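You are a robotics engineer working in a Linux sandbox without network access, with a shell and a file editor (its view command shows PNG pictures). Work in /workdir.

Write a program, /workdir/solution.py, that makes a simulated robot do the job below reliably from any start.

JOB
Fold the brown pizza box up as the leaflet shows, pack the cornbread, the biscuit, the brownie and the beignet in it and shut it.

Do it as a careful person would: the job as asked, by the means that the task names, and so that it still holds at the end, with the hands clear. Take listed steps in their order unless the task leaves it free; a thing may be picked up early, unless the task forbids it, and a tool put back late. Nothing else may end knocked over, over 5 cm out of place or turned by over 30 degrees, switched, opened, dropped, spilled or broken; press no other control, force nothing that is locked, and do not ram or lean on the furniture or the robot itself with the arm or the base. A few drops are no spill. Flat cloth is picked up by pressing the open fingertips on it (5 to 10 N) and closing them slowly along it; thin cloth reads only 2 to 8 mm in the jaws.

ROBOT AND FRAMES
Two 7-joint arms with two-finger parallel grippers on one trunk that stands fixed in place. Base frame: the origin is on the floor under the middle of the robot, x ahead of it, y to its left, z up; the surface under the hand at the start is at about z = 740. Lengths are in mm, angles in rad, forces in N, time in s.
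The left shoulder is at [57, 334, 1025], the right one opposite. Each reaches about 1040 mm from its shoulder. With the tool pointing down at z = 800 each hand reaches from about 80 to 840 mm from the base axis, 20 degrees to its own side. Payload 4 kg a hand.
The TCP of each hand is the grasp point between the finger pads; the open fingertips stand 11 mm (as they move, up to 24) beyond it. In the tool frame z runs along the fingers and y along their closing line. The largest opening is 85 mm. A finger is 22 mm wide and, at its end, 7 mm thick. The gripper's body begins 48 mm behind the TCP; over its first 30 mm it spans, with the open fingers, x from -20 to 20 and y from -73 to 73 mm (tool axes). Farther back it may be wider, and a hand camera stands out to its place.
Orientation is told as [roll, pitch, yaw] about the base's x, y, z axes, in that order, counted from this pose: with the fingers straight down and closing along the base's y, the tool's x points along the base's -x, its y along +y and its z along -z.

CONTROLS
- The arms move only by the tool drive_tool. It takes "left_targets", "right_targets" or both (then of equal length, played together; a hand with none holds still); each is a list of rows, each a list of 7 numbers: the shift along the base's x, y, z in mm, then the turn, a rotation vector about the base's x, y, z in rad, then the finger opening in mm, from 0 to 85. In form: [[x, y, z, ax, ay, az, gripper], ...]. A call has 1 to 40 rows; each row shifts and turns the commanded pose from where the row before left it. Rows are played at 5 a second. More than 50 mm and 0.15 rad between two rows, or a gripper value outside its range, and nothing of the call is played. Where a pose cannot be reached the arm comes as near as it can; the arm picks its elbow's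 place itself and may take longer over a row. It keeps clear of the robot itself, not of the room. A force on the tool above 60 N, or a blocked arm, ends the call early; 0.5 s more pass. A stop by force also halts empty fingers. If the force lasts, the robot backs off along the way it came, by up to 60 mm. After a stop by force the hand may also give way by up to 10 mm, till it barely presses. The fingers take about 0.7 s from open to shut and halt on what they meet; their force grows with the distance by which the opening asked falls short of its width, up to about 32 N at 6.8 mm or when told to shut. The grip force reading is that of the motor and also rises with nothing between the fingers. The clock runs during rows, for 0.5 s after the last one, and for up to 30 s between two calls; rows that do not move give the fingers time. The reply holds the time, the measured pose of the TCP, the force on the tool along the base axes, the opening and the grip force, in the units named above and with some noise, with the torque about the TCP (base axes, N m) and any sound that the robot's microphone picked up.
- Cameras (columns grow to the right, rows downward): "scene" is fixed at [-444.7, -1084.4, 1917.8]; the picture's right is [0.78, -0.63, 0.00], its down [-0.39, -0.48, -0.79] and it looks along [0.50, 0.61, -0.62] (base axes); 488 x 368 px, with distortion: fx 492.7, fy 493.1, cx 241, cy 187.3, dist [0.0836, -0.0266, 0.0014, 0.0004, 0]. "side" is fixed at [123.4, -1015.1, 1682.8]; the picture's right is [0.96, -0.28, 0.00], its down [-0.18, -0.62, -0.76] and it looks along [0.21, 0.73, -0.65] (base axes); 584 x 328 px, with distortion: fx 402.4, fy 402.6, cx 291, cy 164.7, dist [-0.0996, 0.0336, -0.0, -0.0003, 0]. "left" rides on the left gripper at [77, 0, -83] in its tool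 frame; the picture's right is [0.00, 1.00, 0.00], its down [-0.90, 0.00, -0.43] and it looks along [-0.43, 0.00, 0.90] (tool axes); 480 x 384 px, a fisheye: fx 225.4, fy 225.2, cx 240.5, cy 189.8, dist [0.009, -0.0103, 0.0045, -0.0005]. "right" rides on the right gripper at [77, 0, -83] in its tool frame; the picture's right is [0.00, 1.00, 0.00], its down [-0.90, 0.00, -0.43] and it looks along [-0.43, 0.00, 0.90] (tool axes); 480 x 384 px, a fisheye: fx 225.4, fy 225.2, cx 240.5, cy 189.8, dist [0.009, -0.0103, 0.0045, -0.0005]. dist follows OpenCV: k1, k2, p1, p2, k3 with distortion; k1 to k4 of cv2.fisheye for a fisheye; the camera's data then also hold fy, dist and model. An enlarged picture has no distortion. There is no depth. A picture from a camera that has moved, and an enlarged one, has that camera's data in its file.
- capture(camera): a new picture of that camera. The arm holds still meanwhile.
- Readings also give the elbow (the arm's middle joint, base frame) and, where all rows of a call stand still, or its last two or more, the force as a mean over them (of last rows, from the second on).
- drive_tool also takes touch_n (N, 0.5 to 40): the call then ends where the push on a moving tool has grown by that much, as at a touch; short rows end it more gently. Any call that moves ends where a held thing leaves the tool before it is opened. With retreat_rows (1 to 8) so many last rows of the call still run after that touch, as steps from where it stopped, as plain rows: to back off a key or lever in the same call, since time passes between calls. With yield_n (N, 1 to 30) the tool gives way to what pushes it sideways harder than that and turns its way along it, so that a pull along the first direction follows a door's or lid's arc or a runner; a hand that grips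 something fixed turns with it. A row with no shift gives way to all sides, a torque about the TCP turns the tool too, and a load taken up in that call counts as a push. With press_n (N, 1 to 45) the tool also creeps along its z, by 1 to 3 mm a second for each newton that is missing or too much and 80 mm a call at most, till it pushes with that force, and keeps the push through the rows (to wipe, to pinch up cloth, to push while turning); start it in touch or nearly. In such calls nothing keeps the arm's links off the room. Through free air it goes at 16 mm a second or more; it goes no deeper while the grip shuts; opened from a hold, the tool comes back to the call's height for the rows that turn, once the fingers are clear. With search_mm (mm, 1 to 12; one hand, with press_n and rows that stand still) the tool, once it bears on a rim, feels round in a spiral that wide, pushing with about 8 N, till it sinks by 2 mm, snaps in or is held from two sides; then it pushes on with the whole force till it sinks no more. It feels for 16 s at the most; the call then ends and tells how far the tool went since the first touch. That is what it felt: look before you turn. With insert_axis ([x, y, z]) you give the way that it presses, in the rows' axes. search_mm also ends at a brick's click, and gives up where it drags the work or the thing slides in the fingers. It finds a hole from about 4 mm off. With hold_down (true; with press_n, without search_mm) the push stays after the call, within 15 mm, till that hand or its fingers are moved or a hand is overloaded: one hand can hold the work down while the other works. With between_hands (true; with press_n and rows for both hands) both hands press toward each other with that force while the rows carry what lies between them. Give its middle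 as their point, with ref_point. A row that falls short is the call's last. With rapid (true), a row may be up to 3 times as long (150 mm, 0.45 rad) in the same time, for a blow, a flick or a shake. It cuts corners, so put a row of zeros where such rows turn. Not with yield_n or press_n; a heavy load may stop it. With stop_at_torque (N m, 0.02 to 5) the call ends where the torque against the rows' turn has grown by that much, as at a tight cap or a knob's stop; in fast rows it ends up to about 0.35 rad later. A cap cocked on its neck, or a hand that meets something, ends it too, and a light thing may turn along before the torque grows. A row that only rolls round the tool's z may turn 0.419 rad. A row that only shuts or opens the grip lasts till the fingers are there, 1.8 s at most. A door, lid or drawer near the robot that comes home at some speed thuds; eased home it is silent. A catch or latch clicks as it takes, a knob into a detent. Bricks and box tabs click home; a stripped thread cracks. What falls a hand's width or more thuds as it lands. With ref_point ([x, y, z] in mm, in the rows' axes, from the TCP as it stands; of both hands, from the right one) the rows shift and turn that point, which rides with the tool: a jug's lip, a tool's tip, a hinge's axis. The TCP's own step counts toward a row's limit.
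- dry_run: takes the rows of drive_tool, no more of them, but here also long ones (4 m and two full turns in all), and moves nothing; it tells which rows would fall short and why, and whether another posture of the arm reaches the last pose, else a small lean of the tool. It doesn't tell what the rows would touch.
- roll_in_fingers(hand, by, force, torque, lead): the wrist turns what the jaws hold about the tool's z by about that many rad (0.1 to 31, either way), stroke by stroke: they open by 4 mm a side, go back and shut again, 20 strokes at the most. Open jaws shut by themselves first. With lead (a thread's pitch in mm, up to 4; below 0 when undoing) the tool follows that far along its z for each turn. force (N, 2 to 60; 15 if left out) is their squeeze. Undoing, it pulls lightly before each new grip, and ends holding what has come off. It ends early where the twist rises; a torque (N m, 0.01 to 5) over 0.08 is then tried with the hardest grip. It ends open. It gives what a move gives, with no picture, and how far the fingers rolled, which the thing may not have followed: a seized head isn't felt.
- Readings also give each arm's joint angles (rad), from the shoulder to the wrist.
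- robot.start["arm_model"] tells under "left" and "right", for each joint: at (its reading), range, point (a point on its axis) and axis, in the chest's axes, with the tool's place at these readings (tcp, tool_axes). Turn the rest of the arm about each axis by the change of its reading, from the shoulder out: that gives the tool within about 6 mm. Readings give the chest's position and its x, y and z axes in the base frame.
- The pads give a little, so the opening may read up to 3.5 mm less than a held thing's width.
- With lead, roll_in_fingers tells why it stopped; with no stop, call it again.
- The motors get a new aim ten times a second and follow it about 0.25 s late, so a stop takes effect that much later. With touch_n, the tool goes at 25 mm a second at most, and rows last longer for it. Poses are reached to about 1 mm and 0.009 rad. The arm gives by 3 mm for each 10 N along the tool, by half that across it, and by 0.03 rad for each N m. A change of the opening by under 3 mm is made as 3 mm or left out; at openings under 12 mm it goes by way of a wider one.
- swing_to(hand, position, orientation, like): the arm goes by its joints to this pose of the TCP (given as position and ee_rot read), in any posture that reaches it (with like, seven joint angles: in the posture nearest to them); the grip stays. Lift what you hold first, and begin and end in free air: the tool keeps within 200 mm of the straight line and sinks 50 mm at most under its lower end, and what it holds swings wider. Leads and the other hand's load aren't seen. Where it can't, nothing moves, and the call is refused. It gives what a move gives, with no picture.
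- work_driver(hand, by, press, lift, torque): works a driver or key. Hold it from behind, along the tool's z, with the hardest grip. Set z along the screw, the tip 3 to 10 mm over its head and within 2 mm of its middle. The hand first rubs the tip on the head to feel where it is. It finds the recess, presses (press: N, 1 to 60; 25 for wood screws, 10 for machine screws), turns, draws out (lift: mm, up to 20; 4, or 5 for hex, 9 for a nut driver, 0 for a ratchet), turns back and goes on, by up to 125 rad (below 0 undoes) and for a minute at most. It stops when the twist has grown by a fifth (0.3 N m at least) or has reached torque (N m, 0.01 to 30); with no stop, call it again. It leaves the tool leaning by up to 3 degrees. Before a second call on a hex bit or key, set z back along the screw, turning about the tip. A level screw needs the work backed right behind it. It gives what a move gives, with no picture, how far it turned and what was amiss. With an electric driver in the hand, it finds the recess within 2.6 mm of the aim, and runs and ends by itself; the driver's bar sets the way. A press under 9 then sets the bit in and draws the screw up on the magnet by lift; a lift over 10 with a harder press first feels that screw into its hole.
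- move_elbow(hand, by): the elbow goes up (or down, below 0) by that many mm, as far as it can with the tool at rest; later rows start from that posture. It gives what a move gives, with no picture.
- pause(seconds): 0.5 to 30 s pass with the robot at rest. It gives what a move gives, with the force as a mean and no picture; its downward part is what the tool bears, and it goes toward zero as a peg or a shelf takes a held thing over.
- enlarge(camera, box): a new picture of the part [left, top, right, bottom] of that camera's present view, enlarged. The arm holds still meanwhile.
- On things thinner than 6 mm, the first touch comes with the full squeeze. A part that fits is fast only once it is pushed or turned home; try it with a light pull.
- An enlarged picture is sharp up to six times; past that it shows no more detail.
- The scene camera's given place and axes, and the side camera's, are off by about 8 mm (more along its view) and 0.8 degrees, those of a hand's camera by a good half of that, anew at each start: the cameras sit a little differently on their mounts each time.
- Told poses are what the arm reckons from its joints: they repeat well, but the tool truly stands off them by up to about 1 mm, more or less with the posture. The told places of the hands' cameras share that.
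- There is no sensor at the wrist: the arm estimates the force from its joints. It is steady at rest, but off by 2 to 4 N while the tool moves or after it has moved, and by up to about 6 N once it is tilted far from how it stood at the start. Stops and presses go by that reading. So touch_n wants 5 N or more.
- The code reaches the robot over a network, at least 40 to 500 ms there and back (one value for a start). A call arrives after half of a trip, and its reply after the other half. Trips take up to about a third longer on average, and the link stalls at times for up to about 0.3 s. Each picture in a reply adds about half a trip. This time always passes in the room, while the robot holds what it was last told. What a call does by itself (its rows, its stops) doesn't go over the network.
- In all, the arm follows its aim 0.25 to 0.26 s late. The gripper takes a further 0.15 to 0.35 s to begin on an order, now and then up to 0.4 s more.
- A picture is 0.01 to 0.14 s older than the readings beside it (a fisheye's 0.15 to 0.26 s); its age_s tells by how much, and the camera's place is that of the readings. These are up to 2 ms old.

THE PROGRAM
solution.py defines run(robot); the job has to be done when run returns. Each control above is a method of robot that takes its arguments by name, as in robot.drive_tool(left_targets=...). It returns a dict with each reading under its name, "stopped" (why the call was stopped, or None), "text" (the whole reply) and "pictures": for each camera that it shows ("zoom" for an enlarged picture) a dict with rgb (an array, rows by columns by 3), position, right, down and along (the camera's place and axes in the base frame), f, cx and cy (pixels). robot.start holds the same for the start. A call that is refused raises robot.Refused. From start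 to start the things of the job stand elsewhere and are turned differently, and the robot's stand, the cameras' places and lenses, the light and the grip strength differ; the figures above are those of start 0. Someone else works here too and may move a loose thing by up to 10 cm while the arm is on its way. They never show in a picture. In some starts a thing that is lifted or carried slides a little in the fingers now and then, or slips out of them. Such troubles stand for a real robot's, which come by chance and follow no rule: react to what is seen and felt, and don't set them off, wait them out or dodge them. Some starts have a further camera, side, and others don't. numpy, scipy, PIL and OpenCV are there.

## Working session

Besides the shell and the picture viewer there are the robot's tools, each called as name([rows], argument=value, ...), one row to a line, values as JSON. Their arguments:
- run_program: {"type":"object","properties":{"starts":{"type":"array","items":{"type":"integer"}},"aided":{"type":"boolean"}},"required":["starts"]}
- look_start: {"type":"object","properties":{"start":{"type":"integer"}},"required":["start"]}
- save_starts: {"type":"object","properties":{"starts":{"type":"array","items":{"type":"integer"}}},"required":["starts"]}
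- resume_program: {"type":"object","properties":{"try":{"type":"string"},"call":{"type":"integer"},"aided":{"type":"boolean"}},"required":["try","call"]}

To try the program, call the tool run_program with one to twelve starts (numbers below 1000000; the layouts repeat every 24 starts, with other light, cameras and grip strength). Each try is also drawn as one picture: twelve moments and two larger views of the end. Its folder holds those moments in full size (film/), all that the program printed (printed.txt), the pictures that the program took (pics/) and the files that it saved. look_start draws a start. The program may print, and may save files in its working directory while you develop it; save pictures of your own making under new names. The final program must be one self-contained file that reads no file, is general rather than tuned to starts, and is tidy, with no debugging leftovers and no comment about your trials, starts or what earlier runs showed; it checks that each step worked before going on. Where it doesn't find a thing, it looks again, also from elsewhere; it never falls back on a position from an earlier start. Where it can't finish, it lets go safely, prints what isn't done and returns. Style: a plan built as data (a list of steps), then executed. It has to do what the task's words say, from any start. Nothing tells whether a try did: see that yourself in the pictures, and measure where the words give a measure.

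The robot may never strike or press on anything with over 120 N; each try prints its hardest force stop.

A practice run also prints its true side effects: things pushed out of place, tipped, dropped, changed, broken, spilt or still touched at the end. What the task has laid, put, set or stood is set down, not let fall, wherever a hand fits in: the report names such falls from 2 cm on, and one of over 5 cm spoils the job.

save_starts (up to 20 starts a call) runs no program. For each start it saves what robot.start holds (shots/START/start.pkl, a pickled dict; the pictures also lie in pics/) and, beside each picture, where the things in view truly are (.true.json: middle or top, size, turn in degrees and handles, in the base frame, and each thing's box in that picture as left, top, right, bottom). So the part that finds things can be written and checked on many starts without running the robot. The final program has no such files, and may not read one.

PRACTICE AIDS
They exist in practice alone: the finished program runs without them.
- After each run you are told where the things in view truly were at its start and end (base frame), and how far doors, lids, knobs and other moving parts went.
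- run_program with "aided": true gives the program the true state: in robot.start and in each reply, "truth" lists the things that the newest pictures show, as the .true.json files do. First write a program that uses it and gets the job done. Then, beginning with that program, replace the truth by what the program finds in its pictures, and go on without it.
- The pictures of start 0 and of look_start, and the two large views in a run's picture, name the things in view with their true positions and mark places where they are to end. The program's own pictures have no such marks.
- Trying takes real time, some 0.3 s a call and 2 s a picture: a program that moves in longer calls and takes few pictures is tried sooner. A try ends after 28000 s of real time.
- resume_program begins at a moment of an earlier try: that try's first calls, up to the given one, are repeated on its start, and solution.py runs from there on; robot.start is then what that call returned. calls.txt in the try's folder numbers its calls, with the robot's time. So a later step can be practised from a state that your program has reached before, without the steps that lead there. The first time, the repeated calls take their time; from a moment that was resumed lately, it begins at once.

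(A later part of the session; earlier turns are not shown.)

```bash
cd /workdir/work; cat s_plan.py; cat dev.py
```

```text
# ---------------------------------------------------------------- the plan

class Job:
    """What is known of the table, the box and the food, and the means to look again."""

    def __init__(self, robot):
        self.arms = Arms(robot)
        self.cameras = {hand: Camera() for hand in HANDS}
        self.box = self.table_edge = self.free_until = None
        self.locked = False
        self.foods = {}
        self.slack_grips = {name: [] for name in FOODS}

    def views(self, hands=HANDS):
        return [View(hand, self.cameras[hand], self.arms.robot.capture(camera=hand)["pictures"][hand],
                     self.arms.measured(hand)) for hand in hands]

    def look(self, unsure=(), hands=HANDS):
        """Find the box again and tell how far it has moved."""
        ends = [(0, 90, 0), (0, -200, 0)]
        before = self.box.world(ends)
        loose = [name for name in CREASES if unsure and not (self.locked and name in LOCKED)]
        track_box(self.box, self.views(hands), self.table_edge, loose, unsure)
        return np.linalg.norm(self.box.world(ends) - before, axis=1).max()

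    def look_at_food(self, view=None):
        """Note the pastries that the left camera shows, and tell their names."""
        view = view or self.views(["left"])[0]
        seen = []
        for name in FOODS:
            food, known = spot_food(view, name, self.box, self.table_edge), self.foods.get(name)
            hidden = known and np.isnan(view.at(view.warmth, [known.world((0, 0, 35))]))[0]
            if food and not (hidden and known.distance(food.origin) > 0):
                self.foods[name] = food
                seen.append(name)
        return seen


def survey(job, attempt=0):
    """Look over the table from several places: find the blank, the free room and the food."""
    arms, views = job.arms, []
    for hand in HANDS:
        arms.unwind(hand, 180)
        arms.untwist(hand)
    for x, y, height in ((350, -100, 300), (440, -165, 260)):
        arms.travel(**{hand: Frame().tip((x, y + 160 * SIDE[hand] - 60 * (attempt % 3), height), tool(180))
                       for hand in HANDS})
        views += job.views()
    box = find_blank(views)
    arms.travel(**{hand: box.tip((-50, v, 170), box.reachable(hand, [(-50, v, 170)], tool(180)))
                   for hand, v in (("left", 110), ("right", -210))})
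    views += job.views()
    arms.travel(**{hand: box.tip((0, v, 175), holder_axes(box, hand, (0, v, 175), 4))
                   for hand, v in (("left", 45), ("right", -200))})
    views += job.views()
    calibrate(job.cameras, views, box)
    job.table_edge, job.free_until = map_table(views[:6], box)
    job.box = box
    job.look_at_food(views[0])


def recover(job, panels):
    """Let go of everything, lift the hands clear and see how the box stands now."""
    arms = job.arms
    for hand in HANDS:
        arms.adopt(hand)
        if arms.measured(hand).opening > 1.5:
            arms.let_go(hand, 80 if panels == FRONT else min(arms.aim[hand].opening + 20, 85))
    arms.travel(20, **{hand: arms.raised(hand, 130) for hand in HANDS})
    if job.box:
        watch(job, panels)


Step = namedtuple("Step", "title station action arguments panels is_done")
FLAT, ROLLED = (237, -170), (122, -60)  # clearance and most_y, before and after the front wall is up
ELBOW_ROOM = 425  # the least x at which the left arm gets to the near side of the box


def folding(title, station, action, arguments, panels, least):
    return Step(title, station, action, arguments, panels,
                lambda job: all(job.box.angles[name] > least for name in panels))


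PLAN = [
    Step("find the blank", None, survey, (), (), lambda job: job.box is not None),
    folding("fold the far wall up", Station(154, *FLAT), crease, ["far wall"], ["far wall"], 80),
    folding("fold the near wall up", Station(182, *FLAT, ELBOW_ROOM), crease, ["near wall"], ["near wall"], 80),
    folding("fold the back ears in", Station(179, *FLAT), fold_ears, ["back"], EARS["back"], EAR_FOLDED),
    folding("fold the front ears in", Station(179, *FLAT), fold_ears, ["front"], EARS["front"], EAR_FOLDED),
    Step("roll the front wall and lock it", Station(179, *FLAT), roll_front, (), FRONT, lambda job: job.locked),
    folding("fold the near wing", Station(167, *ROLLED, ELBOW_ROOM), crease, ["near wing"], ["near wing"], 82),
    folding("fold the far wing", Station(167, *ROLLED), crease, ["far wing"], ["far wing"], 82),
    folding("fold the flap", Station(167, *ROLLED), crease, ["flap"], ["flap"], 45),
    folding("raise the back wall", Station(167, *ROLLED), raise_back, (), ["back wall"], 20),
    *[Step("pack the " + name, None, pack, [name], (), lambda job, name=name: is_on_spot(job, name)) for name in FOODS],
    Step("check the packing", None, repack, (), (), lambda job: all(is_packed(job, name) for name in FOODS)),
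    folding("shut the lid", None, shut_lid, (), LID, 74),
]


def carry_out(job, step, refused):
    """Try a step until it is seen to be done; tell whether it is."""
    mishaps = (Trouble, refused, ValueError, cv2.error)  # the last two from pictures that show too little
    for attempt in range(8):
        try:
            if step.station:
                square_up(job, step.station)
            step.action(job, *step.arguments, attempt=attempt)
        except mishaps as trouble:
            print(f"{step.title}: {trouble}")
            try:
                recover(job, step.panels)
            except mishaps as trouble:
                print(f"backing off: {trouble}")
                continue
        if step.is_done(job):
            return True
    return False


def run(robot):
    job = Job(robot)
    for index, step in enumerate(PLAN):
        if not carry_out(job, step, robot.Refused):
            print("Not done:", "; ".join(later.title for later in PLAN[index:]))
            return
    print("The box is folded, packed and shut.")


# ================= DEV ONLY =================
import sys, pickle, traceback, time as _time
np.set_printoptions(precision=1, suppress=True, linewidth=220)
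LOG = open('log.txt', 'w')
_print=print
def log(*a): _print(*a, file=LOG, flush=True)
TN = {'right side':'near wall','left side':'far wall','right front ear':'near front ear','left front ear':'far front ear','right back ear':'near back ear','left back ear':'far back ear',
      'right lid wing':'near wing','left lid wing':'far wing','lid flap':'flap','brown pizza box':'box'}
AB = {'near wall':'NW','far wall':'FW','near front ear':'nfe','far front ear':'ffe','near back ear':'nbe','far back ear':'fbe','near wing':'nwg','far wing':'fwg','flap':'flap','front wall':'FR','wall top':'WT','inner wall':'IW','back wall':'BW','lid':'lid'}
class D: truth={}; now={}; seen={}; job=None; n=0; shots=[]; step=''
class Spy:
    def __init__(s, r): s.r=r; s.start=r.start; s.Refused=r.Refused; s.take(r.start)
    def take(s, r):
        if 'truth' in r:
            D.now={}
            for t in r['truth']:
                n=t['name'].replace('brown pizza box ',''); D.now[TN.get(n,n)]=t
            D.truth.update(D.now)
        return r
    def __getattr__(s, k):
        f=getattr(s.r,k)
        def g(**kw):
            r=s.take(f(**kw))
            if k=='capture': D.shots.append((kw['camera'],r['pictures'][kw['camera']],{q:r[q] for q in r if q.startswith(('left_','right_','time'))},dict(D.now)))
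            return r
        return g
def true_place():
    b=D.truth['box']; c=np.array(b['centre'][:2],float); yaw=b['yaw']%360-180
    A=[(0,0)];P=[c]
    for n in ('near wall','far wall','front wall','back wall'):
        if n in D.now: A.append(PANELS[n].hinge);P.append(D.now[n]['pivot'][:2])
    A=np.array(A,float);P=np.array(P);a=A-A.mean(0);p=P-P.mean(0)
    if len(A)>3 and b['tilt']<2:
        y=np.degrees(np.arctan2((a[:,0]*p[:,1]-a[:,1]*p[:,0]).sum(),(a*p).sum()))
        yaw=float(np.clip(y,yaw-.5,yaw+.5)); c=P.mean(0)-turn(Z,yaw)[:2,:2]@A.mean(0)
    return np.array([*c,yaw])
def changes():
    A={AB[n]:round(t['now']) for n,t in D.now.items() if n in AB}
    if 'box' in D.now: b=D.now['box']; A['box']=(*[round(x) for x in b['centre']],round(b['yaw']%360-180),b['tilt'])
    for n in FOODS:
        if n in D.now: A[n[:4]]=(*[round(x) for x in D.now[n]['centre']],D.now[n]['tilt'])
    o=' '.join(f"{n}{a}".replace(' ','') for n,a in sorted(A.items()) if D.seen.get(n,0)!=a); D.seen.update(A); return o
def report(arms, hands, aims=None):
    r=arms.reply; box=D.job.box or Frame(); v=lambda a,f='%.0f':','.join(f%x for x in a)
    fr=sys._getframe(1); names=[]
    while fr:
        if fr.f_code.co_name not in('follow','_follow_','_wait_','report','run','carry_out','<module>','<lambda>') and fr.f_code.co_filename==report.__code__.co_filename: names.append(f'{fr.f_code.co_name}:{fr.f_lineno}')
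        fr=fr.f_back
    std=('time','position','ee_rot','ft_force','wrist_torque','gripper_width','grasp_force','joint angles','elbow','chest','joints allow','mean force','stops so far')
    ex=[l for l in r['text'].split('\n') if l and not any(k in l.split(':')[0] for k in std)]
    o=[]
    for h in hands:
        m=arms.measured(h); tip=box.local(m.position+m.axes[:,2]*tip_length(m.opening))
        e=(m.position-aims[h].position)@box.axes if aims else None
        o.append(f"{h[0]}[{v(tip)}] F[{v(arms.force(h)@box.axes)}] w{m.opening:.0f}/{r[h+'_grasp_force']:.0f}"+(f" e[{v(e)}]" if aims and np.abs(e).max()>2.5 else ''))
    log(' t%.0f'%r['time'],names[0].split(':')[0][:3] if len(names)>1 else '',names[min(1,len(names)-1)] if names[0].split(':')[0] in('travel','press','set_opening') else names[0],*o,'|',changes(),*['!'+e[:200] for e in ex])
_follow=Arms.follow
def _follow_(s, step=40, still=0, touch=None, **paths):
    aims={h:(p if isinstance(p,Pose) else p[-1]) for h,p in paths.items()}
    n=max(1 if isinstance(p,Pose) else len(p) for p in paths.values()); k=CFG.get('fine')
    if k and n>k+1:
        for i in range(0,n,k): _follow_(s,step,still*(i+k>=n),touch,**{h:p[i:i+k] for h,p in paths.items()}); log('     ',elbows(D.job),*[np.array(s.reply[h+'_joint angles']) for h in paths],'Fo',s.force(OTHER[list(paths)[0]]))
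        return
    try: _follow(s,step,still,touch,**paths)
    finally: report(s,list(paths),aims)
Arms.follow=_follow_
_wait=Arms.wait
def _wait_(s,seconds): _wait(s,seconds); report(s,HANDS if seconds>1 else ['left'])
Arms.wait=_wait_
def dump(job, kw):
    D.n+=1
    shots=[(c,{**p,'rgb':cv2.imencode('.png',p['rgb'])[1]},r,t) for c,p,r,t in D.shots]; D.now={}
    for s in D.shots: D.now.update(s[3])
    st={k:v for k,v in job.__dict__.items() if k in('table_edge','free_until','locked')}
    if job.box: st['state']=job.box.state
    st['foods']={n:(f.place,f.rest) for n,f in job.foods.items()}; st['cams']={h:(c.mount,c.table_colour) for h,c in job.cameras.items()}
    pickle.dump(dict(step=D.step,kw=kw,shots=shots,truth=dict(D.truth),now=dict(D.now),place=true_place() if 'box' in D.truth else None,job=st,t=job.arms.reply['time']),open('look%03d.pkl'%D.n,'wb')); D.shots=[]
def elbows(job):
    r=job.arms.reply
    return ' '.join(f"{h[0]}E{np.round(r[h+'_elbow']).astype(int).tolist()} j1 {r[h+'_joint angles'][0]:.1f} j7 {r[h+'_joint angles'][6]:.1f}".replace(', ',',') for h in HANDS)
_look=Job.look
def look(job, unsure=(), hands=HANDS):
    try: return _look(job,unsure,hands)
    finally:
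        dump(job,dict(unsure=list(unsure))); b=job.box
        log('LOOK',D.n,b.place,'err',b.place-true_place() if 'box' in D.now else '',*[f"{AB[n]}={b.angles[n]:.0f}" for n in unsure],elbows(job),changes())
Job.look=look
_lf=Job.look_at_food
def look_at_food(job, view=None):
    seen=_lf(job,view); dump(job,dict(food=seen))
    log('FOOD',D.n,*[f"{n[:4]}{job.foods[n].place}r{job.foods[n].rest:.0f}"+(f"e{job.foods[n].place[:2]-D.now[n]['centre'][:2]}" if n in D.now else '') for n in seen],changes())
    if view: log('TABLE',job.table_edge,job.free_until,job.box.place,*[c.mount for c in job.cameras.values()])
    return seen
Job.look_at_food=look_at_food
_st=still_there
def still_there(job,name,tolerance,**k):
    f=None
    try: f=_st(job,name,tolerance,**k); return f
    finally:
        dump(job,dict(still=name)); log('FOOD',D.n,'still',f and (f.place-job.foods[name].place,f.place[:2]-D.now[name]['centre'][:2] if name in D.now else ''),changes())
_ih=in_hand
def in_hand(job,name):
    global seen_mean
    sm=seen_mean; v=[]
    def seen_mean(x): v.append((sm(x),np.isfinite(x).mean())); return v[-1][0]
    try: r=_ih(job,name)
    finally: seen_mean=sm
    dump(job,dict(hand=name)); log('FOOD',D.n,'hand %s %.2f %.2f'%(name,*v[0]),D.now.get(name,{}).get('centre'),changes()); return r
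_cg=choose_grip
def choose_grip(job,food):
    g=_cg(job,food); log('GRIP',g); return g
def print(*a): _print(*a); log('PRINT',*a)
_carry=carry_out
def carry_out(job, step, refused):
    D.step=step.title; log('=====',D.titles.index(step.title),step.title,'t%.1f'%job.arms.reply['time'],'real %.0f'%(_time.time()-D.t0))
    ok=_carry(job,step,refused); log('  ->',ok,job.box and {AB[n]:round(a) for n,a in job.box.angles.items() if abs(a)>2}); return ok
_init=Job.__init__
def init(job, robot):
    D.job=job; _init(job,robot)
    st=CFG.get('job')
    if st:
        for h in HANDS:
            job.arms.aim[h]=job.arms.aim[h]._replace(opening=0 if job.arms.aim[h].opening<2 else job.arms.aim[h].opening)
            job.cameras[h].mount[:],job.cameras[h].table_colour=st['cams'][h][0],np.array(st['cams'][h][1])
        job.box=Box(); job.box.state=np.array(st['state']); job.table_edge,job.free_until,job.locked=st['table_edge'],st['free_until'],st['locked']
        for n,(p,r) in st['foods'].items(): f=job.foods[n]=Food(n,0,0); f.place=np.array(p); f.rest=r
Job.__init__=init
_run=run
def run(robot):
    D.t0=_time.time()
    global PLAN
    D.titles=[s.title for s in PLAN]; PLAN=PLAN[CFG.get('first',0):CFG.get('last',99)]
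    try: _run(Spy(robot))
    except SystemExit: pass
    except Exception: log(traceback.format_exc()); _print(traceback.format_exc()[-300:])
```

```bash
cd /workdir/work; cat s_vision.py
```

```text
# ---------------------------------------------------------------- seeing

LEAST_STEP = 0.04
LEAFLET_INSET = 260  # from the table's near edge
TONES = {"table": (0, 0, 0), "board": (-0.19, 0.01, 0), "card": (0.17, 0.02, 0.02),
         **{name: kind.tone for name, kind in FOODS.items()}}


def sample(image, pixels):
    pixels = np.asarray(pixels, np.float32)
    flat = pixels.reshape(-1, pixels.shape[-2], 2)
    return cv2.remap(image, flat, None, cv2.INTER_LINEAR).reshape(pixels.shape[:-1] + image.shape[2:])


class Camera:
    """How far a hand's camera sits off its told pose, and the table's colour in its pictures."""

    def __init__(self):
        self.mount = np.zeros(6)
        self.table_colour = np.full(3, 100.0)


class View:
    """One picture of a hand's fisheye camera."""

    def __init__(self, hand, camera, picture, pose):
        self.hand, self.camera, self.mount, self.lens = hand, camera, camera.mount, picture
        self.told_axes = np.array([picture["right"], picture["down"], picture["along"]]).T
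        self.rgb = cv2.GaussianBlur(picture["rgb"].astype(np.float32), (0, 0), 0.8)
        rows, columns = np.indices(self.rgb.shape[:2])
        self.offsets = np.dstack([(columns - picture["cx"]) / picture["f"], (rows - picture["cy"]) / picture["fy"]])
        clear = np.linalg.norm(self.offsets, axis=2) < 1.03
        (left, row), (right, _) = self.project([pose.position + pose.axes @ (11, y, tip_length(pose.opening))
                                                for y in (-pose.opening / 2, pose.opening / 2)])
        beside_jaws = np.maximum(left - columns, columns - right)
        clear &= rows < row + np.where(beside_jaws < -7, 100, np.clip(beside_jaws - 36, -8, 30))
        self.clear = clear.astype(np.float32)
        self.balance()

    def balance(self):
        """Express each pixel's tone as warmth, greenness and brightness relative to the table."""
        table = self.camera.table_colour
        red, green, blue = np.moveaxis(self.rgb * (table.mean() / table), 2, 0)
        overexposed = self.rgb[..., 0] > 248  # there, red is reckoned from the other two
        red = np.maximum(red, overexposed * (green + 0.8 * (green - blue)))
        total = red + green + blue + 30
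        self.tones = np.dstack([(red - blue) / total, 1.5 * (2 * green - red - blue) / total,
                                0.08 * np.log(total / (table.sum() + 30))]).astype(np.float32)
        self.warmth = np.ascontiguousarray(self.tones[..., 0])

    def likeness(self, name):
        """From -1 to 1: how much nearer each pixel's tone is to this thing's than to any other's."""
        gaps = {thing: np.linalg.norm(self.tones - np.float32(tone), axis=2) for thing, tone in TONES.items()}
        own = gaps.pop(name)
        return np.clip((np.min(list(gaps.values()), 0) - own) / 0.03, -1, 1) * self.clear

    def at(self, image, points):
        """An image's values where these points show; NaN where they do not."""
        pixels = self.project(points)
        return np.where(sample(self.clear, pixels) > 0.99, sample(image, pixels), np.nan)

    def distort(self, angle):
        return angle * np.polyval([*self.lens["dist"][::-1], 1], np.minimum(angle, 1.5) ** 2)

    def project(self, points, mount=None):
        lens, mount = self.lens, self.mount if mount is None else mount
        local = ((np.asarray(points) - lens["position"]) @ self.told_axes - mount[:3]) @ turn(mount[3:], 1)
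        off_axis = np.hypot(local[..., 0], local[..., 1]) + 1e-9
        scale = self.distort(np.arctan2(off_axis, local[..., 2])) / off_axis
        return local[..., :2] * scale[..., None] * (lens["f"], lens["fy"]) + (lens["cx"], lens["cy"])

    def ground(self, height=0):
        """Where the ray of each pixel meets the level this high above the table."""
        radius = np.linalg.norm(self.offsets, axis=2) + 1e-9
        angles = np.linspace(0, 1.5, 60)
        angle = np.interp(radius, self.distort(angles), angles)
        rays = np.dstack([self.offsets * (np.sin(angle) / radius)[..., None], np.cos(angle)])
        rays = rays @ (self.told_axes @ turn(self.mount[3:], 1)).T
        eye = self.lens["position"] + self.told_axes @ self.mount[:3]
        return eye[:2] + rays[..., :2] * ((eye[2] - TABLE - height) / np.maximum(-rays[..., 2:], 0.05))

    def cover(self, solids):
        """The pixels that solids hide. Each is a stack of rings: (layers, points, 3)."""
        mask = np.zeros(self.clear.shape, np.uint8)
        ends = np.cumsum([solid.shape[1] for solid in solids])[:-1]
        pixels = (np.clip(self.project(np.hstack(solids)), -2000, 2000) * 8).astype(np.int32)
        for rings in np.split(pixels, ends, axis=1):
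            for ring in rings:
                cv2.fillPoly(mask, [np.ascontiguousarray(ring)], 1, shift=3)
        return mask

    def silhouette(self, solids):
        """Ring points on the visible outline of solids: their indices and outward normals."""
        covered = self.cover(solids).astype(np.float32)
        rings = [self.project(solid) for solid in solids]
        ahead, behind = (np.hstack([np.roll(ring, k, 1) - ring for ring in rings]).mean(0) * -k for k in (-1, 1))
        lengths = np.linalg.norm(ahead, axis=1) * np.linalg.norm(behind, axis=1)
        straight = np.flatnonzero((lengths > 0.5) & ((ahead * behind).sum(1) > 0.9 * lengths))
        normals = (ahead + behind)[straight] @ [[0, 1], [-1, 0]]
        normals /= np.linalg.norm(normals, axis=1, keepdims=True)
        points, normals = np.r_[straight, straight], np.r_[normals, -normals]
        pixels = np.hstack(rings)
        layers = (pixels[:, points] * normals).sum(2).argmax(0)
        probes = pixels[layers, points][:, None] + normals[:, None] * np.array([-3, 2.5, 5])[:, None]
        inside = sample(covered, probes) > 0.5
        keep = inside[:, 0] & ~inside[:, 1:].any(1) & (sample(self.clear, probes) > 0.99).all(1)
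        return layers[keep], points[keep], normals[keep]

    def edges(self, pixels, normals, reach):
        """How far along each normal the warmth steps down most, and by how much."""
        steps = np.arange(-reach - 2.5, reach + 2.6, 0.5)
        line = pixels[:, None] + normals[:, None] * steps[:, None]
        profile = np.mean([sample(self.warmth, line + normals[:, None, ::-1] * (k, -k)) for k in (-1.5, 0, 1.5)], 0)
        drop = cv2.filter2D(profile, -1, np.array([[1, 2, 2, 1, 0, -1, -2, -2, -1]]) / 6)
        best = drop[:, 5:-5].argmax(1) + 5
        before, top, after = (drop[np.arange(len(drop)), best + k] for k in (-1, 0, 1))
        return steps[best] + np.clip(0.25 * (after - before) / np.maximum(2 * top - before - after, 1e-6), -0.5, 0.5), top


def climb(score, state, steps, rounds):
    """Pattern search: move along one axis at a time while the score grows, then halve the steps."""
    best, steps = score(state), np.array(steps, float)
    for _ in range(rounds):
        moves = [np.eye(len(state))[i] * steps[i] * sign for i in np.flatnonzero(steps) for sign in (1, -1)]
        for _ in range(12):
            scores = [score(state + move) for move in moves]
            if max(scores) <= best:
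                break
            best, state = max(scores), state + moves[int(np.argmax(scores))]
        steps /= 2
    return state


def fit_outline(shape, state, spread, views, reaches=(8, 5, 3, 2, 2)):
    """Fit the outline of shape(state) to where the warmth steps down in the views.

    `spread` tells how far each number of the state may be off. With twelve more numbers in
    it, the mounts of both cameras are fitted too. Returns the state and the share of the
    outline that lies on an edge."""
    size, spread = len(state), np.asarray(spread, float)
    mounts = {view.hand: view.mount for view in views}
    values = np.concatenate([state, *[mounts.get(hand, np.zeros(6)) for hand in HANDS]])
    prior, free, share = values.copy(), np.flatnonzero(spread), 0.0

    def pixels(values, picks):
        points = np.hstack(shape(values[:size]))
        return [view.project(points[layer, index], values[size + 6 * HANDS.index(view.hand):][:6])
                for view, (layer, index, _) in picks]

    for reach in reaches:
        solids = shape(values[:size])
        picks = [(view, view.silhouette(solids)) for view in views]
        picks = [(view, pick) for view, pick in picks if len(pick[0])]
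        if sum(len(pick[0]) for _, pick in picks) < 15:
            return state, 0.0
        now = pixels(values, picks)
        misses, drops = np.hstack([view.edges(at, pick[2], reach) for at, (view, pick) in zip(now, picks)])
        now, normals = np.vstack(now), np.vstack([pick[2] for _, pick in picks])
        slopes = np.array([((np.vstack(pixels(values + np.eye(len(values))[i] * 0.05, picks)) - now) * normals).sum(1)
                           for i in free]).T / 0.05
        change, stiffness = np.zeros(len(free)), 4 / spread[free] ** 2
        for _ in range(6):
            left_over = misses - slopes @ change
            weights = (drops > LEAST_STEP) / (1 + (left_over / (0.3 * reach)) ** 2) ** 2
            weighted = slopes.T * weights
            change = np.linalg.solve(weighted @ slopes + np.diag(stiffness),
                                     weighted @ misses + stiffness * (prior - values)[free])
        values[free] += change
        share = np.mean((drops > LEAST_STEP) & (np.abs(left_over) < 1.5))
        for hand, mount in mounts.items():
            mount[:] = values[size + 6 * HANDS.index(hand):][:6]
    return values[:size], share


def ring(outline, spacing=5):
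    corners = np.array(outline, float)
    return np.vstack([np.linspace(a, b, int(np.linalg.norm(b - a) / spacing) + 1, endpoint=False)
                      for a, b in zip(corners, np.roll(corners, -1, 0))])


def stack(rings, heights):
    return np.array([np.c_[points, np.full(len(points), z)] for points, z in zip(rings, heights)])


FLAT_SOLIDS = {name: stack([ring(panel.outline)] * 3, (0, CARD / 2, CARD)) for name, panel in PANELS.items()}


def box_shape(state):
    box = Box()
    box.state = state
    return [FLAT_SOLIDS[name] @ axes.T + shift for name, (axes, shift) in box.bends().items()]


def level(xs, ys, height):
    return np.dstack([*np.meshgrid(xs, ys, indexing="ij"), np.full((len(xs), len(ys)), TABLE + height)])


def seen_mean(layers):
    """The mean of the values that were seen, 0 where there is none."""
    return np.nansum(layers, 0) / np.maximum(np.isfinite(layers).sum(0), 1)


def footprint(box, xs, ys):
    """The cells of a grid on the table that lie under the box."""
    mask = np.zeros((len(xs), len(ys)), np.uint8)
    for solid in box_shape(box.state):
        cells = (solid[0, :, 1::-1] - (ys[0], xs[0])) / (xs[1] - xs[0])
        cv2.fillPoly(mask, [np.round(cells).astype(np.int32)], 1)
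    return mask


def grown(mask, cells):
    return cv2.dilate(mask.astype(np.uint8), np.ones((2 * cells + 1,) * 2))


def overlap(solids, images):
    """The sum of each view's image over the pixels that the solids cover."""
    return sum(float(image[view.cover(solids) > 0].sum()) for view, image in images.items())


def find_blank(views):
    """The flat blank, as the place where its shape is warmest against its surroundings."""
    xs, ys, around = np.arange(50, 950, 4), np.arange(-950, 550, 4), np.arange(-420, 421, 4)
    layers = np.array([view.at(view.warmth, level(xs, ys, CARD)) for view in views])
    warmth = np.clip(seen_mean(layers), -0.1, 0.2).astype(np.float32)
    best, box = 0.05, None
    for yaw in range(-60, 61, 2):
        inside = footprint(Box(yaw=yaw), around, around)
        rim, margin = (grown(1 - inside, 5) & inside), grown(inside, 5) - inside
        contrast = cv2.filter2D(warmth, -1, rim / rim.sum() - margin / margin.sum())
        i, j = np.unravel_index(contrast.argmax(), contrast.shape)
        if contrast[i, j] > best:
            best, box = contrast[i, j], Box(xs[i], ys[j], yaw)
    if box is None:
        raise Trouble("the blank is not in sight")
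    return box


def calibrate(cameras, views, box):
    """Take the cameras' mounts and the table's colour from views of the flat blank."""
    for camera in cameras.values():
        camera.mount[:] = 0
    spread = np.r_[20, 20, 5, np.zeros(len(box.angles)), [5, 5, 5, 0.5, 0.5, 0.5] * 2]
    box.state, _ = fit_outline(box_shape, box.state, spread, views, (12, 8, 5, 3, 2, 2))
    for view in views:
        state, share = fit_outline(box_shape, box.state, spread[:3], [view])
        if share < 0.4 or np.abs(state - box.state).max() > 4:
            raise Trouble("the views of the blank do not agree")
    for hand, camera in cameras.items():
        margins = []
        for view in [view for view in views if view.hand == hand]:
            inside = view.cover(box_shape(box.state))
            margin = (grown(inside, 25) > grown(inside, 5)) & (view.clear > 0)
            margins.append(view.rgb[margin & (view.warmth < np.median(view.warmth[inside > 0]) - 0.11)])
        camera.table_colour = np.median(np.vstack(margins), 0)
    for view in views:
        view.balance()


def map_table(views, box):
    """The x of the table's near edge, and the y at which other things begin to stand on it."""
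    xs, ys = box.place[0] + np.arange(-400, 400, 3), box.place[1] + np.arange(-700, 700, 3)
    layers = np.array([np.abs(view.at(view.warmth, level(xs, ys, 0))) for view in views])
    blank = grown(footprint(box, xs, ys), 3) > 0
    bare = (layers < 0.028).any(0) & ~blank
    taken = np.isfinite(layers).any(0) & ~bare & ~blank
    first = 4 + np.argmax([(bare[i + 2] & bare[i + 4] & taken[i - 2] & taken[i - 4]).sum()
                           for i in range(4, len(xs) // 2)])
    things = cv2.erode(taken[first + 5:first + 100].astype(np.uint8), np.ones((5, 5))).any(0)
    return xs[first], min(ys[things & (ys > box.place[1])], default=ys[-1]) - 6


def track_box(box, views, table_edge, loose, unsure):
    """Fit the box to new views. Unsure panels may stand at any angle, loose ones a little off."""
    images = {view: np.clip((view.warmth - 0.08) / 0.04, -1, view.ground()[..., 0] > table_edge) * view.clear
              for view in views}
    names = ["x", "y", "yaw", *box.angles]
    expected = box.state

    def score(state):
        return overlap(box_shape(state), images) - 3 * np.abs(state - expected).sum()

    state = climb(score, expected, np.r_[16, 16, 4, np.zeros(len(box.angles))], 3)
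    for name in list(unsure) * 2:
        state = max((np.where(np.array(names) == name, angle, state)
                     for angle in (box.angles[name], *range(0, 91, 6))), key=score)
    if unsure:
        state = climb(score, state, [4, 4, 1] + [4 * (name in unsure) for name in box.angles], 2)
    spread = [10, 10, 3] + [10 if name in unsure else 3 * (name in loose) for name in box.angles]
    state, _ = fit_outline(box_shape, state, spread, views)
    covered = overlap(box_shape(state), {view: np.abs(image) for view, image in images.items()})
    if overlap(box_shape(state), images) < 0.7 * covered or covered < 2000:
        raise Trouble("the box is not in sight")
    box.state = np.r_[state[:3], np.maximum(state[3:], 0)]


def food_shape(kind, place, rest):
    """A pastry as a stack of rounded rectangles."""
    bearings = np.arange(7.5, 360, 15)
    rim = np.c_[cos(bearings), sin(bearings)]
    outline = ring(np.sign(rim) * (np.array(kind.size[:2]) / 2 - kind.corner) + kind.corner * rim, 4)
    rings = [outline * scale for scale in (kind.top, 1, 1, kind.top)]
    return [Frame(*place).world(stack(rings, rest + kind.size[2] * np.array([0.03, 0.35, 0.65, 0.97])))]


def spot_food(view, name, box, table_edge):
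    """Where a pastry lies in a view, or None."""
    kind, likeness = FOODS[name], view.likeness(name)
    xs, ys = table_edge + np.arange(6, 380, 3), view.lens["position"][1] + np.arange(-240, 240, 3)
    on_table = view.ground()[..., 0] > table_edge
    alike = view.at(np.maximum(likeness, 0) * on_table, level(xs, ys, kind.size[2] + BOARD / 2))
    radii = 3 * np.hypot(*np.mgrid[-17:18, -17:18])

    def mean(area):
        seen = cv2.filter2D(np.isfinite(alike).astype(np.float32), -1, area / area.sum())
        return cv2.filter2D(np.nan_to_num(alike), -1, area / area.sum()) / np.maximum(seen, 0.5)

    contrast = cv2.blur(mean(radii < 20) - 2 * mean((radii > 38) & (radii < 52)), (3, 3))
    blobs = cv2.morphologyEx((alike > 0).astype(np.uint8), cv2.MORPH_OPEN, np.ones((3, 3)))
    _, labels, sizes, _ = cv2.connectedComponentsWithStats(blobs)
    too_large = 3 * sizes[:, 2:4].max(1)[labels] > 100
    at_leaflet = (xs[:, None] > table_edge + LEAFLET_INSET) & (footprint(box, xs, ys) == 0)
    contrast[too_large | at_leaflet] = 0
    i, j = np.unravel_index(contrast.argmax(), contrast.shape)
    if contrast[i, j] < 0.5:
        return None
    food = Food(name, xs[i], ys[j])
    beside = food.world(stack([ring(mirrored([(38, -38), (38, 38)]))], [BOARD]))
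    if np.all(np.abs(box.local(food.origin)[:2]) < 86):
        food.rest = CARD
    elif seen_mean(np.sign(view.at(view.likeness("board"), beside).ravel())) > -0.6:
        food.rest = BOARD
    images = {view: cv2.GaussianBlur(likeness, (0, 0), 2.5)}

    def shape(place):
        return food_shape(kind, place, food.rest)

    def score(place):
        return overlap([solid[-1 if food.is_rounded else 0:] for solid in shape(place)], images)

    starts = [climb(score, food.place + (0, 0, yaw), (4, 4, 0), 2) for yaw in range(0, 180, 15)]
    food.place = climb(score, max(starts, key=score), (2, 2, 6), 3)
    if food.rest != CARD:
        food.place, _ = fit_outline(shape, food.place, (5, 5, 20), [view], (5, 3, 2))
    return food
```

```bash
cd /workdir/work; cat gf.py; ls ../runs | tail -15; for s in 88 89 92 95; do echo "#### $s"; grep -n -E "PRINT|=====|  ->" ../runs/057_start$s/log.txt | cut -c1-190 | grep -v "  -> True" | tail -32; done
```

```text
# grasp forces per closing, from calls of the dev log
import re,glob,sys
for f in sorted(sum([glob.glob('/workdir/runs/%s*/log.txt'%p) for p in sys.argv[1:]],[])):
    L=open(f).read().split('\n'); out=[]; cur=None; name=''
    mx=max([int(x) for l in L[:200] for x in re.findall(r'w0/(\d+)',l)] or [0])
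    for l in L:
        if l.startswith('====='): name=l.split()[4][:4] if 'pack the' in l else ''
        m=re.search(r'grasp:\d+ l\[[^\]]*\] F\[[^\]]*\] w([\d.]+)/([\d.]+)',l)
        if m:
            if cur is None: cur=[name]; out.append(cur)
            if ' r[' in l: cur.append('X')
            cur.append((m[1],m[2]))
        else:
            if cur is not None and 'not feel' in l: cur.append('NO')
            cur=None
    print(f.split('/')[3][9:],'g%d'%mx,*['%s %s%s:%s%s |'%(c[0],'X '*('X' in c),[x for x in c if type(x) is tuple][-1][0],','.join(x[1] for x in [x for x in c if type(x) is tuple][-3:]),' NO'*('NO' in c)) for c in out])
054_start75
055_start75
056_start74
057_start86
057_start87
057_start88
057_start89
057_start90
057_start91
057_start92
057_start93
057_start94
057_start95
057_start96
057_start97
#### 88
1:===== 0 find the blank t0.0 real 0
11:===== 1 fold the far wall up t21.3 real 41
42:===== 2 fold the near wall up t78.3 real 162
51:PRINT fold the near wall up: stopped in row 5 (right hand): the force on the tool changed by as much as was asked; the commanded pose now lies on the row's line, as far along as the tool 
63:PRINT fold the near wall up: stopped in row 10 (right hand): the force on the tool changed by as much as was asked; the commanded pose now lies on the row's line, as far along as the tool
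99:===== 3 fold the back ears in t159.3 real 315
133:===== 4 fold the front ears in t232.6 real 456
156:===== 5 roll the front wall and lock it t290.6 real 552
192:===== 6 fold the near wing t359.0 real 676
199:PRINT fold the near wing: stopped in row 7 (left hand): the force on the tool changed by as much as was asked; the commanded pose now lies on the row's line, as far along as the tool got
211:PRINT fold the near wing: stopped in row 8 (left hand): the force on the tool changed by as much as was asked; the commanded pose now lies on the row's line, as far along as the tool got
223:PRINT fold the near wing: stopped in row 9 (left hand): the force on the tool changed by as much as was asked; the commanded pose now lies on the row's line, as far along as the tool got
259:===== 7 fold the far wing t453.7 real 828
266:PRINT fold the far wing: stopped in row 12 (right hand): the force on the tool changed by as much as was asked; the commanded pose now lies on the row's line, as far along as the tool go
302:===== 8 fold the flap t522.6 real 932
322:===== 9 raise the back wall t557.0 real 986
339:===== 10 pack the cornbread t597.8 real 1050
357:PRINT pack the cornbread: the fingers do not feel the cornbread
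379:PRINT pack the cornbread: the fingers do not feel the cornbread
417:===== 11 pack the biscuit t698.5 real 1254
427:PRINT pack the biscuit: the biscuit has been moved
449:PRINT pack the biscuit: the fingers do not feel the biscuit
487:===== 12 pack the brownie t782.0 real 1391
520:===== 13 pack the beignet t820.6 real 1461
538:PRINT pack the beignet: the fingers do not feel the beignet
555:PRINT pack the beignet: stopped in row 17 (left hand): the force on the tool changed by as much as was asked; the commanded pose now lies on the row's line, as far along as the tool got
572:PRINT pack the beignet: stopped in row 16 (left hand): the force on the tool changed by as much as was asked; the commanded pose now lies on the row's line, as far along as the tool got
589:PRINT pack the beignet: stopped in row 17 (left hand): the force on the tool changed by as much as was asked; the commanded pose now lies on the row's line, as far along as the tool got
606:PRINT pack the beignet: stopped in row 16 (left hand): the force on the tool changed by as much as was asked; the commanded pose now lies on the row's line, as far along as the tool got
644:===== 14 check the packing t981.0 real 1676
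650:===== 15 shut the lid t984.4 real 1684
670:PRINT The box is folded, packed and shut.
#### 89
1:===== 0 find the blank t0.0 real 0
11:===== 1 fold the far wall up t22.5 real 46
51:===== 2 fold the near wall up t95.6 real 197
81:===== 3 fold the back ears in t149.2 real 296
106:===== 4 fold the front ears in t212.2 real 416
131:===== 5 roll the front wall and lock it t277.1 real 521
168:===== 6 fold the near wing t347.9 real 647
176:PRINT fold the near wing: stopped in row 4 (left hand): the force on the tool changed by as much as was asked; the commanded pose now lies on the row's line, as far along as the tool got
187:PRINT fold the near wing: stopped in row 4 (left hand): the force on the tool changed by as much as was asked; the commanded pose now lies on the row's line, as far along as the tool got
199:PRINT fold the near wing: stopped in row 15 (left hand): the force on the tool changed by as much as was asked; the commanded pose now lies on the row's line, as far along as the tool go
234:===== 7 fold the far wing t449.3 real 806
255:===== 8 fold the flap t493.1 real 867
275:===== 9 raise the back wall t529.2 real 918
292:===== 10 pack the cornbread t571.0 real 982
325:===== 11 pack the biscuit t612.1 real 1061
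335:PRINT pack the biscuit: the biscuit has been moved
357:PRINT pack the biscuit: the fingers do not feel the biscuit
374:PRINT pack the biscuit: stopped in row 17 (left hand): the force on the tool changed by as much as was asked; the commanded pose now lies on the row's line, as far along as the tool got
412:===== 12 pack the brownie t718.2 real 1266
429:PRINT pack the brownie: the fingers do not feel the brownie
467:===== 13 pack the beignet t789.5 real 1390
479:PRINT pack the beignet: stopped in row 17 (left hand): the force on the tool changed by as much as was asked; the commanded pose now lies on the row's line, as far along as the tool got
502:PRINT pack the beignet: the fingers do not feel the beignet
540:===== 14 check the packing t881.8 real 1513
546:===== 15 shut the lid t885.7 real 1519
567:PRINT The box is folded, packed and shut.
#### 92
1:===== 0 find the blank t0.0 real 0
11:===== 1 fold the far wall up t24.8 real 47
41:===== 2 fold the near wall up t88.2 real 173
71:===== 3 fold the back ears in t148.3 real 280
96:===== 4 fold the front ears in t216.9 real 394
119:===== 5 roll the front wall and lock it t284.6 real 511
157:===== 6 fold the near wing t363.4 real 647
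165:PRINT fold the near wing: stopped in row 4 (left hand): the force on the tool changed by as much as was asked; the commanded pose now lies on the row's line, as far along as the tool got
177:PRINT fold the near wing: stopped in row 16 (right hand): the force on the tool changed by as much as was asked; the commanded pose now lies on the row's line, as far along as the tool g
212:===== 7 fold the far wing t465.3 real 797
242:===== 8 fold the flap t528.5 real 883
262:===== 9 raise the back wall t569.0 real 941
278:===== 10 pack the cornbread t613.6 real 1016
312:===== 11 pack the biscuit t664.5 real 1098
345:===== 12 pack the brownie t711.7 real 1204
378:===== 13 pack the beignet t759.1 real 1275
388:PRINT pack the beignet: the beignet has been moved
405:PRINT pack the beignet: stopped in row 16 (left hand): the force on the tool changed by as much as was asked; the commanded pose now lies on the row's line, as far along as the tool got
443:===== 14 check the packing t851.9 real 1421
449:===== 15 shut the lid t856.9 real 1434
470:PRINT The box is folded, packed and shut.
#### 95
1:===== 0 find the blank t0.0 real 0
11:===== 1 fold the far wall up t23.4 real 45
19:PRINT fold the far wall up: stopped in row 8 (right hand): the force on the tool changed by as much as was asked; the commanded pose now lies on the row's line, as far along as the tool g
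54:===== 2 fold the near wall up t100.5 real 206
83:===== 3 fold the back ears in t155.0 real 310
116:===== 4 fold the front ears in t231.6 real 453
140:===== 5 roll the front wall and lock it t293.3 real 559
178:===== 6 fold the near wing t366.6 real 693
186:PRINT fold the near wing: stopped in row 5 (left hand): the force on the tool changed by as much as was asked; the commanded pose now lies on the row's line, as far along as the tool got
197:PRINT fold the near wing: stopped in row 7 (left hand): the force on the tool changed by as much as was asked; the commanded pose now lies on the row's line, as far along as the tool got
217:PRINT fold the near wing: stopped in row 5 (left hand): the force on the tool changed by as much as was asked; the commanded pose now lies on the row's line, as far along as the tool got
241:===== 7 fold the far wing t467.3 real 851
281:===== 8 fold the flap t538.4 real 961
301:===== 9 raise the back wall t574.4 real 1016
317:===== 10 pack the cornbread t616.4 real 1091
350:===== 11 pack the biscuit t660.5 real 1197
383:===== 12 pack the brownie t704.0 real 1269
416:===== 13 pack the beignet t745.0 real 1341
428:PRINT pack the beignet: stopped in row 16 (left hand): the force on the tool changed by as much as was asked; the commanded pose now lies on the row's line, as far along as the tool got
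445:PRINT pack the beignet: stopped in row 16 (left hand): the force on the tool changed by as much as was asked; the commanded pose now lies on the row's line, as far along as the tool got
483:===== 14 check the packing t835.8 real 1482
489:===== 15 shut the lid t839.7 real 1490
509:PRINT The box is folded, packed and shut.
```

```bash
cd /workdir/work; sed -n 520,643p ../runs/057_start88/log.txt | grep -v "^LOOK" | grep -E "grasp|PRINT|GRIP|FOOD|set_op|pack:" | cut -c1-200; python3 gf.py 057
```

```text
FOOD 90 beig[294.3 211.    8.2]r10e[0.3 2. ] 
GRIP Grip(heading=np.float64(188.21720082318998), lean=4, width=54)
 t827 tra pack:1161 l[-88,302,139] F[-1,-3,2] w66/0 | 
FOOD 91 still (array([ 1.4, -1.6, -1.8]), array([1.7, 0.4])) 
GRIP Grip(heading=np.float64(186.39600626643886), lean=4, width=54)
 t829 tra pack:1164 l[-86,301,103] F[-1,-1,1] w66/0 | 
 t830 tra pack:1165 l[-87,300,52] F[-1,0,0] w66/0 | 
FOOD 92 still (array([ 6.2, -0.7,  1.4]), array([ 7.9, -0.3])) 
 t832 set grasp:1100 l[-87,300,49] F[-1,0,0] w52/0 | 
 t837 gra grasp:1101 l[-86,299,17] F[0,-1,3] w52/1 | beig(294,208,764,0)
 t839 gra grasp:1105 l[-86,300,23] F[-0,0,1] w53/1 r[0,-330,270] F[1,-0,-1] w0/28 | beig(294,209,767,0)
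 t839 gra grasp:1105 l[-86,300,23] F[-0,0,1] w53/1 | 
 t840 gra grasp:1108 l[-86,300,23] F[-0,0,2] w53/1 | 
 t841 gra grasp:1108 l[-86,300,23] F[-0,0,1] w53/1 | 
 t842 gra grasp:1108 l[-86,300,23] F[-0,0,1] w53/1 | 
 t843 gra grasp:1108 l[-86,300,23] F[-0,0,1] w53/1 | 
PRINT pack the beignet: the fingers do not feel the beignet
FOOD 94 beig[295.  211.2   8.3]r10e[-0.   3.2] 
GRIP Grip(heading=np.float64(188.31324225679833), lean=4, width=54)
 t857 tra pack:1161 l[-87,302,139] F[-1,1,1] w66/0 | 
FOOD 95 still (array([ 1. , -1.5, -2.3]), array([1. , 1.7])) 
GRIP Grip(heading=np.float64(186.02562802495652), lean=4, width=54)
 t858 tra pack:1164 l[-86,301,103] F[-1,-2,1] w66/0 | 
 t860 tra pack:1165 l[-86,300,52] F[0,-2,0] w66/0 | 
FOOD 96 still (array([ 5.4, -1.4,  0.4]), array([6.4, 0.3])) 
 t862 set grasp:1100 l[-86,300,49] F[0,-2,0] w50/0 | 
 t866 gra grasp:1101 l[-85,300,22] F[0,-1,1] w52/3 e[1,-0,5] | beig(294,208,764,0) !stopped in row 17 (left hand): the force on the tool changed by as much as was asked; the commanded pose now lies on
PRINT pack the beignet: stopped in row 17 (left hand): the force on the tool changed by as much as was asked; the commanded pose now lies on the row's line, as far along as the tool got
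FOOD 98 beig[295.1 211.3   7.6]r10e[0.1 3.3] 
GRIP Grip(heading=np.float64(187.58118641889482), lean=4, width=54)
 t880 tra pack:1161 l[-88,302,138] F[-2,-2,2] w66/0 | 
FOOD 99 still (array([ 1. , -2. , -1.2]), array([1.1, 1.3])) 
GRIP Grip(heading=np.float64(186.3518443462454), lean=4, width=54)
 t881 tra pack:1164 l[-85,301,103] F[-2,-1,2] w66/0 | 
 t882 tra pack:1165 l[-86,300,52] F[-1,-0,1] w66/0 | 
FOOD 100 still (array([ 5.2, -1.2,  0.3]), array([6.3, 0.1])) 
 t885 set grasp:1100 l[-86,300,48] F[-1,-0,1] w50/0 | 
 t888 gra grasp:1101 l[-86,300,22] F[-1,-1,-0] w52/3 e[1,-1,5] | beig(295,208,765,0) !stopped in row 16 (left hand): the force on the tool changed by as much as was asked; the commanded pose now lies 
PRINT pack the beignet: stopped in row 16 (left hand): the force on the tool changed by as much as was asked; the commanded pose now lies on the row's line, as far along as the tool got
FOOD 102 beig[294.9 210.5   7.6]r10e[-0.1  2.5] 
GRIP Grip(heading=np.float64(187.57950168967474), lean=4, width=54)
 t902 tra pack:1161 l[-87,301,139] F[-0,-0,-0] w66/0 | 
FOOD 103 still (array([ 1.5, -1.8, -3.7]), array([1.4, 0.7])) 
GRIP Grip(heading=np.float64(183.87595383258738), lean=4, width=54)
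 t904 tra pack:1164 l[-86,300,103] F[-1,-1,0] w66/0 | 
 t905 tra pack:1165 l[-85,299,52] F[1,-1,1] w66/0 | 
FOOD 104 still (array([ 5.8, -1.3,  2.8]), array([ 7.2, -0.6])) 
 t908 set grasp:1100 l[-86,299,48] F[1,-1,1] w51/0 | 
 t912 gra grasp:1101 l[-85,300,21] F[-1,-0,2] w50/27 e[1,-0,5] | beig(294,207,764,0) !stopped in row 17 (left hand): the force on the tool changed by as much as was asked; the commanded pose now lies 
PRINT pack the beignet: stopped in row 17 (left hand): the force on the tool changed by as much as was asked; the commanded pose now lies on the row's line, as far along as the tool got
FOOD 106 beig[294.6 211.    7.3]r10e[0.6 4. ] 
GRIP Grip(heading=np.float64(187.2954078156608), lean=4, width=54)
 t925 tra pack:1161 l[-86,303,138] F[-0,-1,-1] w66/0 | 
FOOD 107 still (array([ 1.2, -2.1, -9.7]), array([1.8, 2. ])) 
GRIP Grip(heading=np.float64(177.6001614740747), lean=4, width=54)
 t926 tra pack:1164 l[-87,301,103] F[0,-0,-1] w66/0 | 
 t928 tra pack:1165 l[-86,301,51] F[-2,0,-0] w66/0 | 
FOOD 108 still (array([ 5.1, -2.4,  5.7]), array([ 6.9, -0.5])) 
 t930 set grasp:1100 l[-86,301,48] F[-2,0,-0] w51/0 | 
 t934 gra grasp:1101 l[-86,300,22] F[-1,-1,1] w52/5 e[0,-0,5] | beig(294,208,765,0) !stopped in row 16 (left hand): the force on the tool changed by as much as was asked; the commanded pose now lies o
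PRINT pack the beignet: stopped in row 16 (left hand): the force on the tool changed by as much as was asked; the commanded pose now lies on the row's line, as far along as the tool got
FOOD 110 beig[294.1 211.6   3.5]r10e[0.1 3.6] 
GRIP Grip(heading=np.float64(183.51410706958546), lean=4, width=54)
 t948 tra pack:1161 l[-88,303,138] F[-1,0,0] w66/0 | 
FOOD 111 still (array([ 1.7, -4. , -0.3]), array([ 1.7, -0.4])) 
GRIP Grip(heading=np.float64(183.1897633968693), lean=4, width=54)
 t950 tra pack:1164 l[-86,299,103] F[-2,-0,2] w66/0 | 
 t951 tra pack:1165 l[-86,299,52] F[0,1,2] w66/0 | 
FOOD 112 still (array([ 5. , -0.6, -0.3]), array([ 6.7, -1. ])) 
 t953 set grasp:1100 l[-86,299,49] F[0,1,2] w51/0 | 
 t957 gra grasp:1101 l[-86,299,17] F[0,-1,2] w52/1 | beig(294,207,764,0)
 t959 gra grasp:1105 l[-86,298,22] F[-2,-1,1] w51/1 | beig(293,206,770,0)
 t960 gra grasp:1108 l[-86,299,22] F[-2,-1,1] w51/2 | beig(293,207,770,0)
 t961 gra grasp:1108 l[-86,298,22] F[-2,-1,1] w51/1 | 
 t962 gra grasp:1108 l[-86,298,22] F[-2,-1,1] w51/1 | 
 t963 gra grasp:1108 l[-86,298,22] F[-2,-1,1] w51/1 | 
FOOD 113 hand beignet 0.97 1.00 [293.0, 207.0, 829.0] 
FOOD 114 hand beignet 1.00 1.00 [343.0, 45.0, 829.0] 
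FOOD 116 hand beignet 0.97 1.00 [342.0, -60.0, 829.0] 
FOOD 118 corn[ 411.4 -133.8    0. ]r3e[-0.6 -2.8] bisc[ 333.4 -127.8   -1.5]r3e[-4.6  5.2] brow[412.9 -57.3   0. ]r3e[-0.1  0.7] beig[342.9 -57.8  -3. ]r3e[0.9 2.2] 
86 g22 corn 48:1,1,1 | bisc 52:0,0,1 NO | bisc 51:4,3,4 | brow X 43:1,1,1 | beig 53:2,2,2 |
87 g35 corn X 47:2,2,3 | bisc 52:3,3,3 | brow 43:2,1,1 | beig 53:2,2,2 |
88 g27 corn X 46:0,0,0 NO | corn 46:0,1,0 NO | corn 47:2,2,2 | bisc 51:0,0,0 NO | bisc 51:5,6,4 | brow 46:1,2,2 | beig X 53:1,1,1 NO | beig 52:0,3 | beig 52:0,3 | beig 50:0,27 | beig 52:0,5 | beig 51:1,1,1 |
89 g29 corn 47:2,2,2 | bisc 51:1,0,1 NO | bisc 51:0,4 | bisc 51:5,5,4 | brow 43:1,1,1 NO | brow 46:2,1,1 | beig 53:0,3 | beig X 53:1,1,1 NO | beig 52:4,4,4 |
90 g27 corn 47:2,2,2 | bisc 52:2,2,2 | brow 42:2,1,1 | beig 53:3,3,3 |
91 g36 corn 47:2,3,3 | bisc 52:2,3,3 | brow 41:2,2,2 | beig 53:2,3,2 |
92 g27 corn X 47:1,2,2 | bisc 52:2,2,1 | brow 42:2,1,1 | beig 50:0,0 | beig 51:5,5,4 |
93 g29 corn 47:1,2,2 | bisc 51:1,1,1 | brow 42:1,1,2 | beig 53:2,3,3 |
94 g24 corn X 47:1,0,1 NO | corn 47:2,2,2 | bisc 52:3,3,2 | brow 43:1,1,1 NO | brow 47:1,1,1 NO | brow 42:2,2,2 | beig 53:2,2,2 |
95 g34 corn 47:2,2,3 | bisc 51:1,2,2 | brow 45:1,2,2 | beig 53:0,2 | beig 51:0,21 | beig 52:1,2,2 |
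96 g19 corn X 48:1,2,1 | bisc 51:2,1,1 | brow 41:2,2,3 | beig 53:2,2,2 |
97 g28 corn 47:2,2,2 | bisc 52:2,2,2 | brow 43:1,2,1 | beig 52:1,1,0 NO | beig 52:3,2,3 |
```

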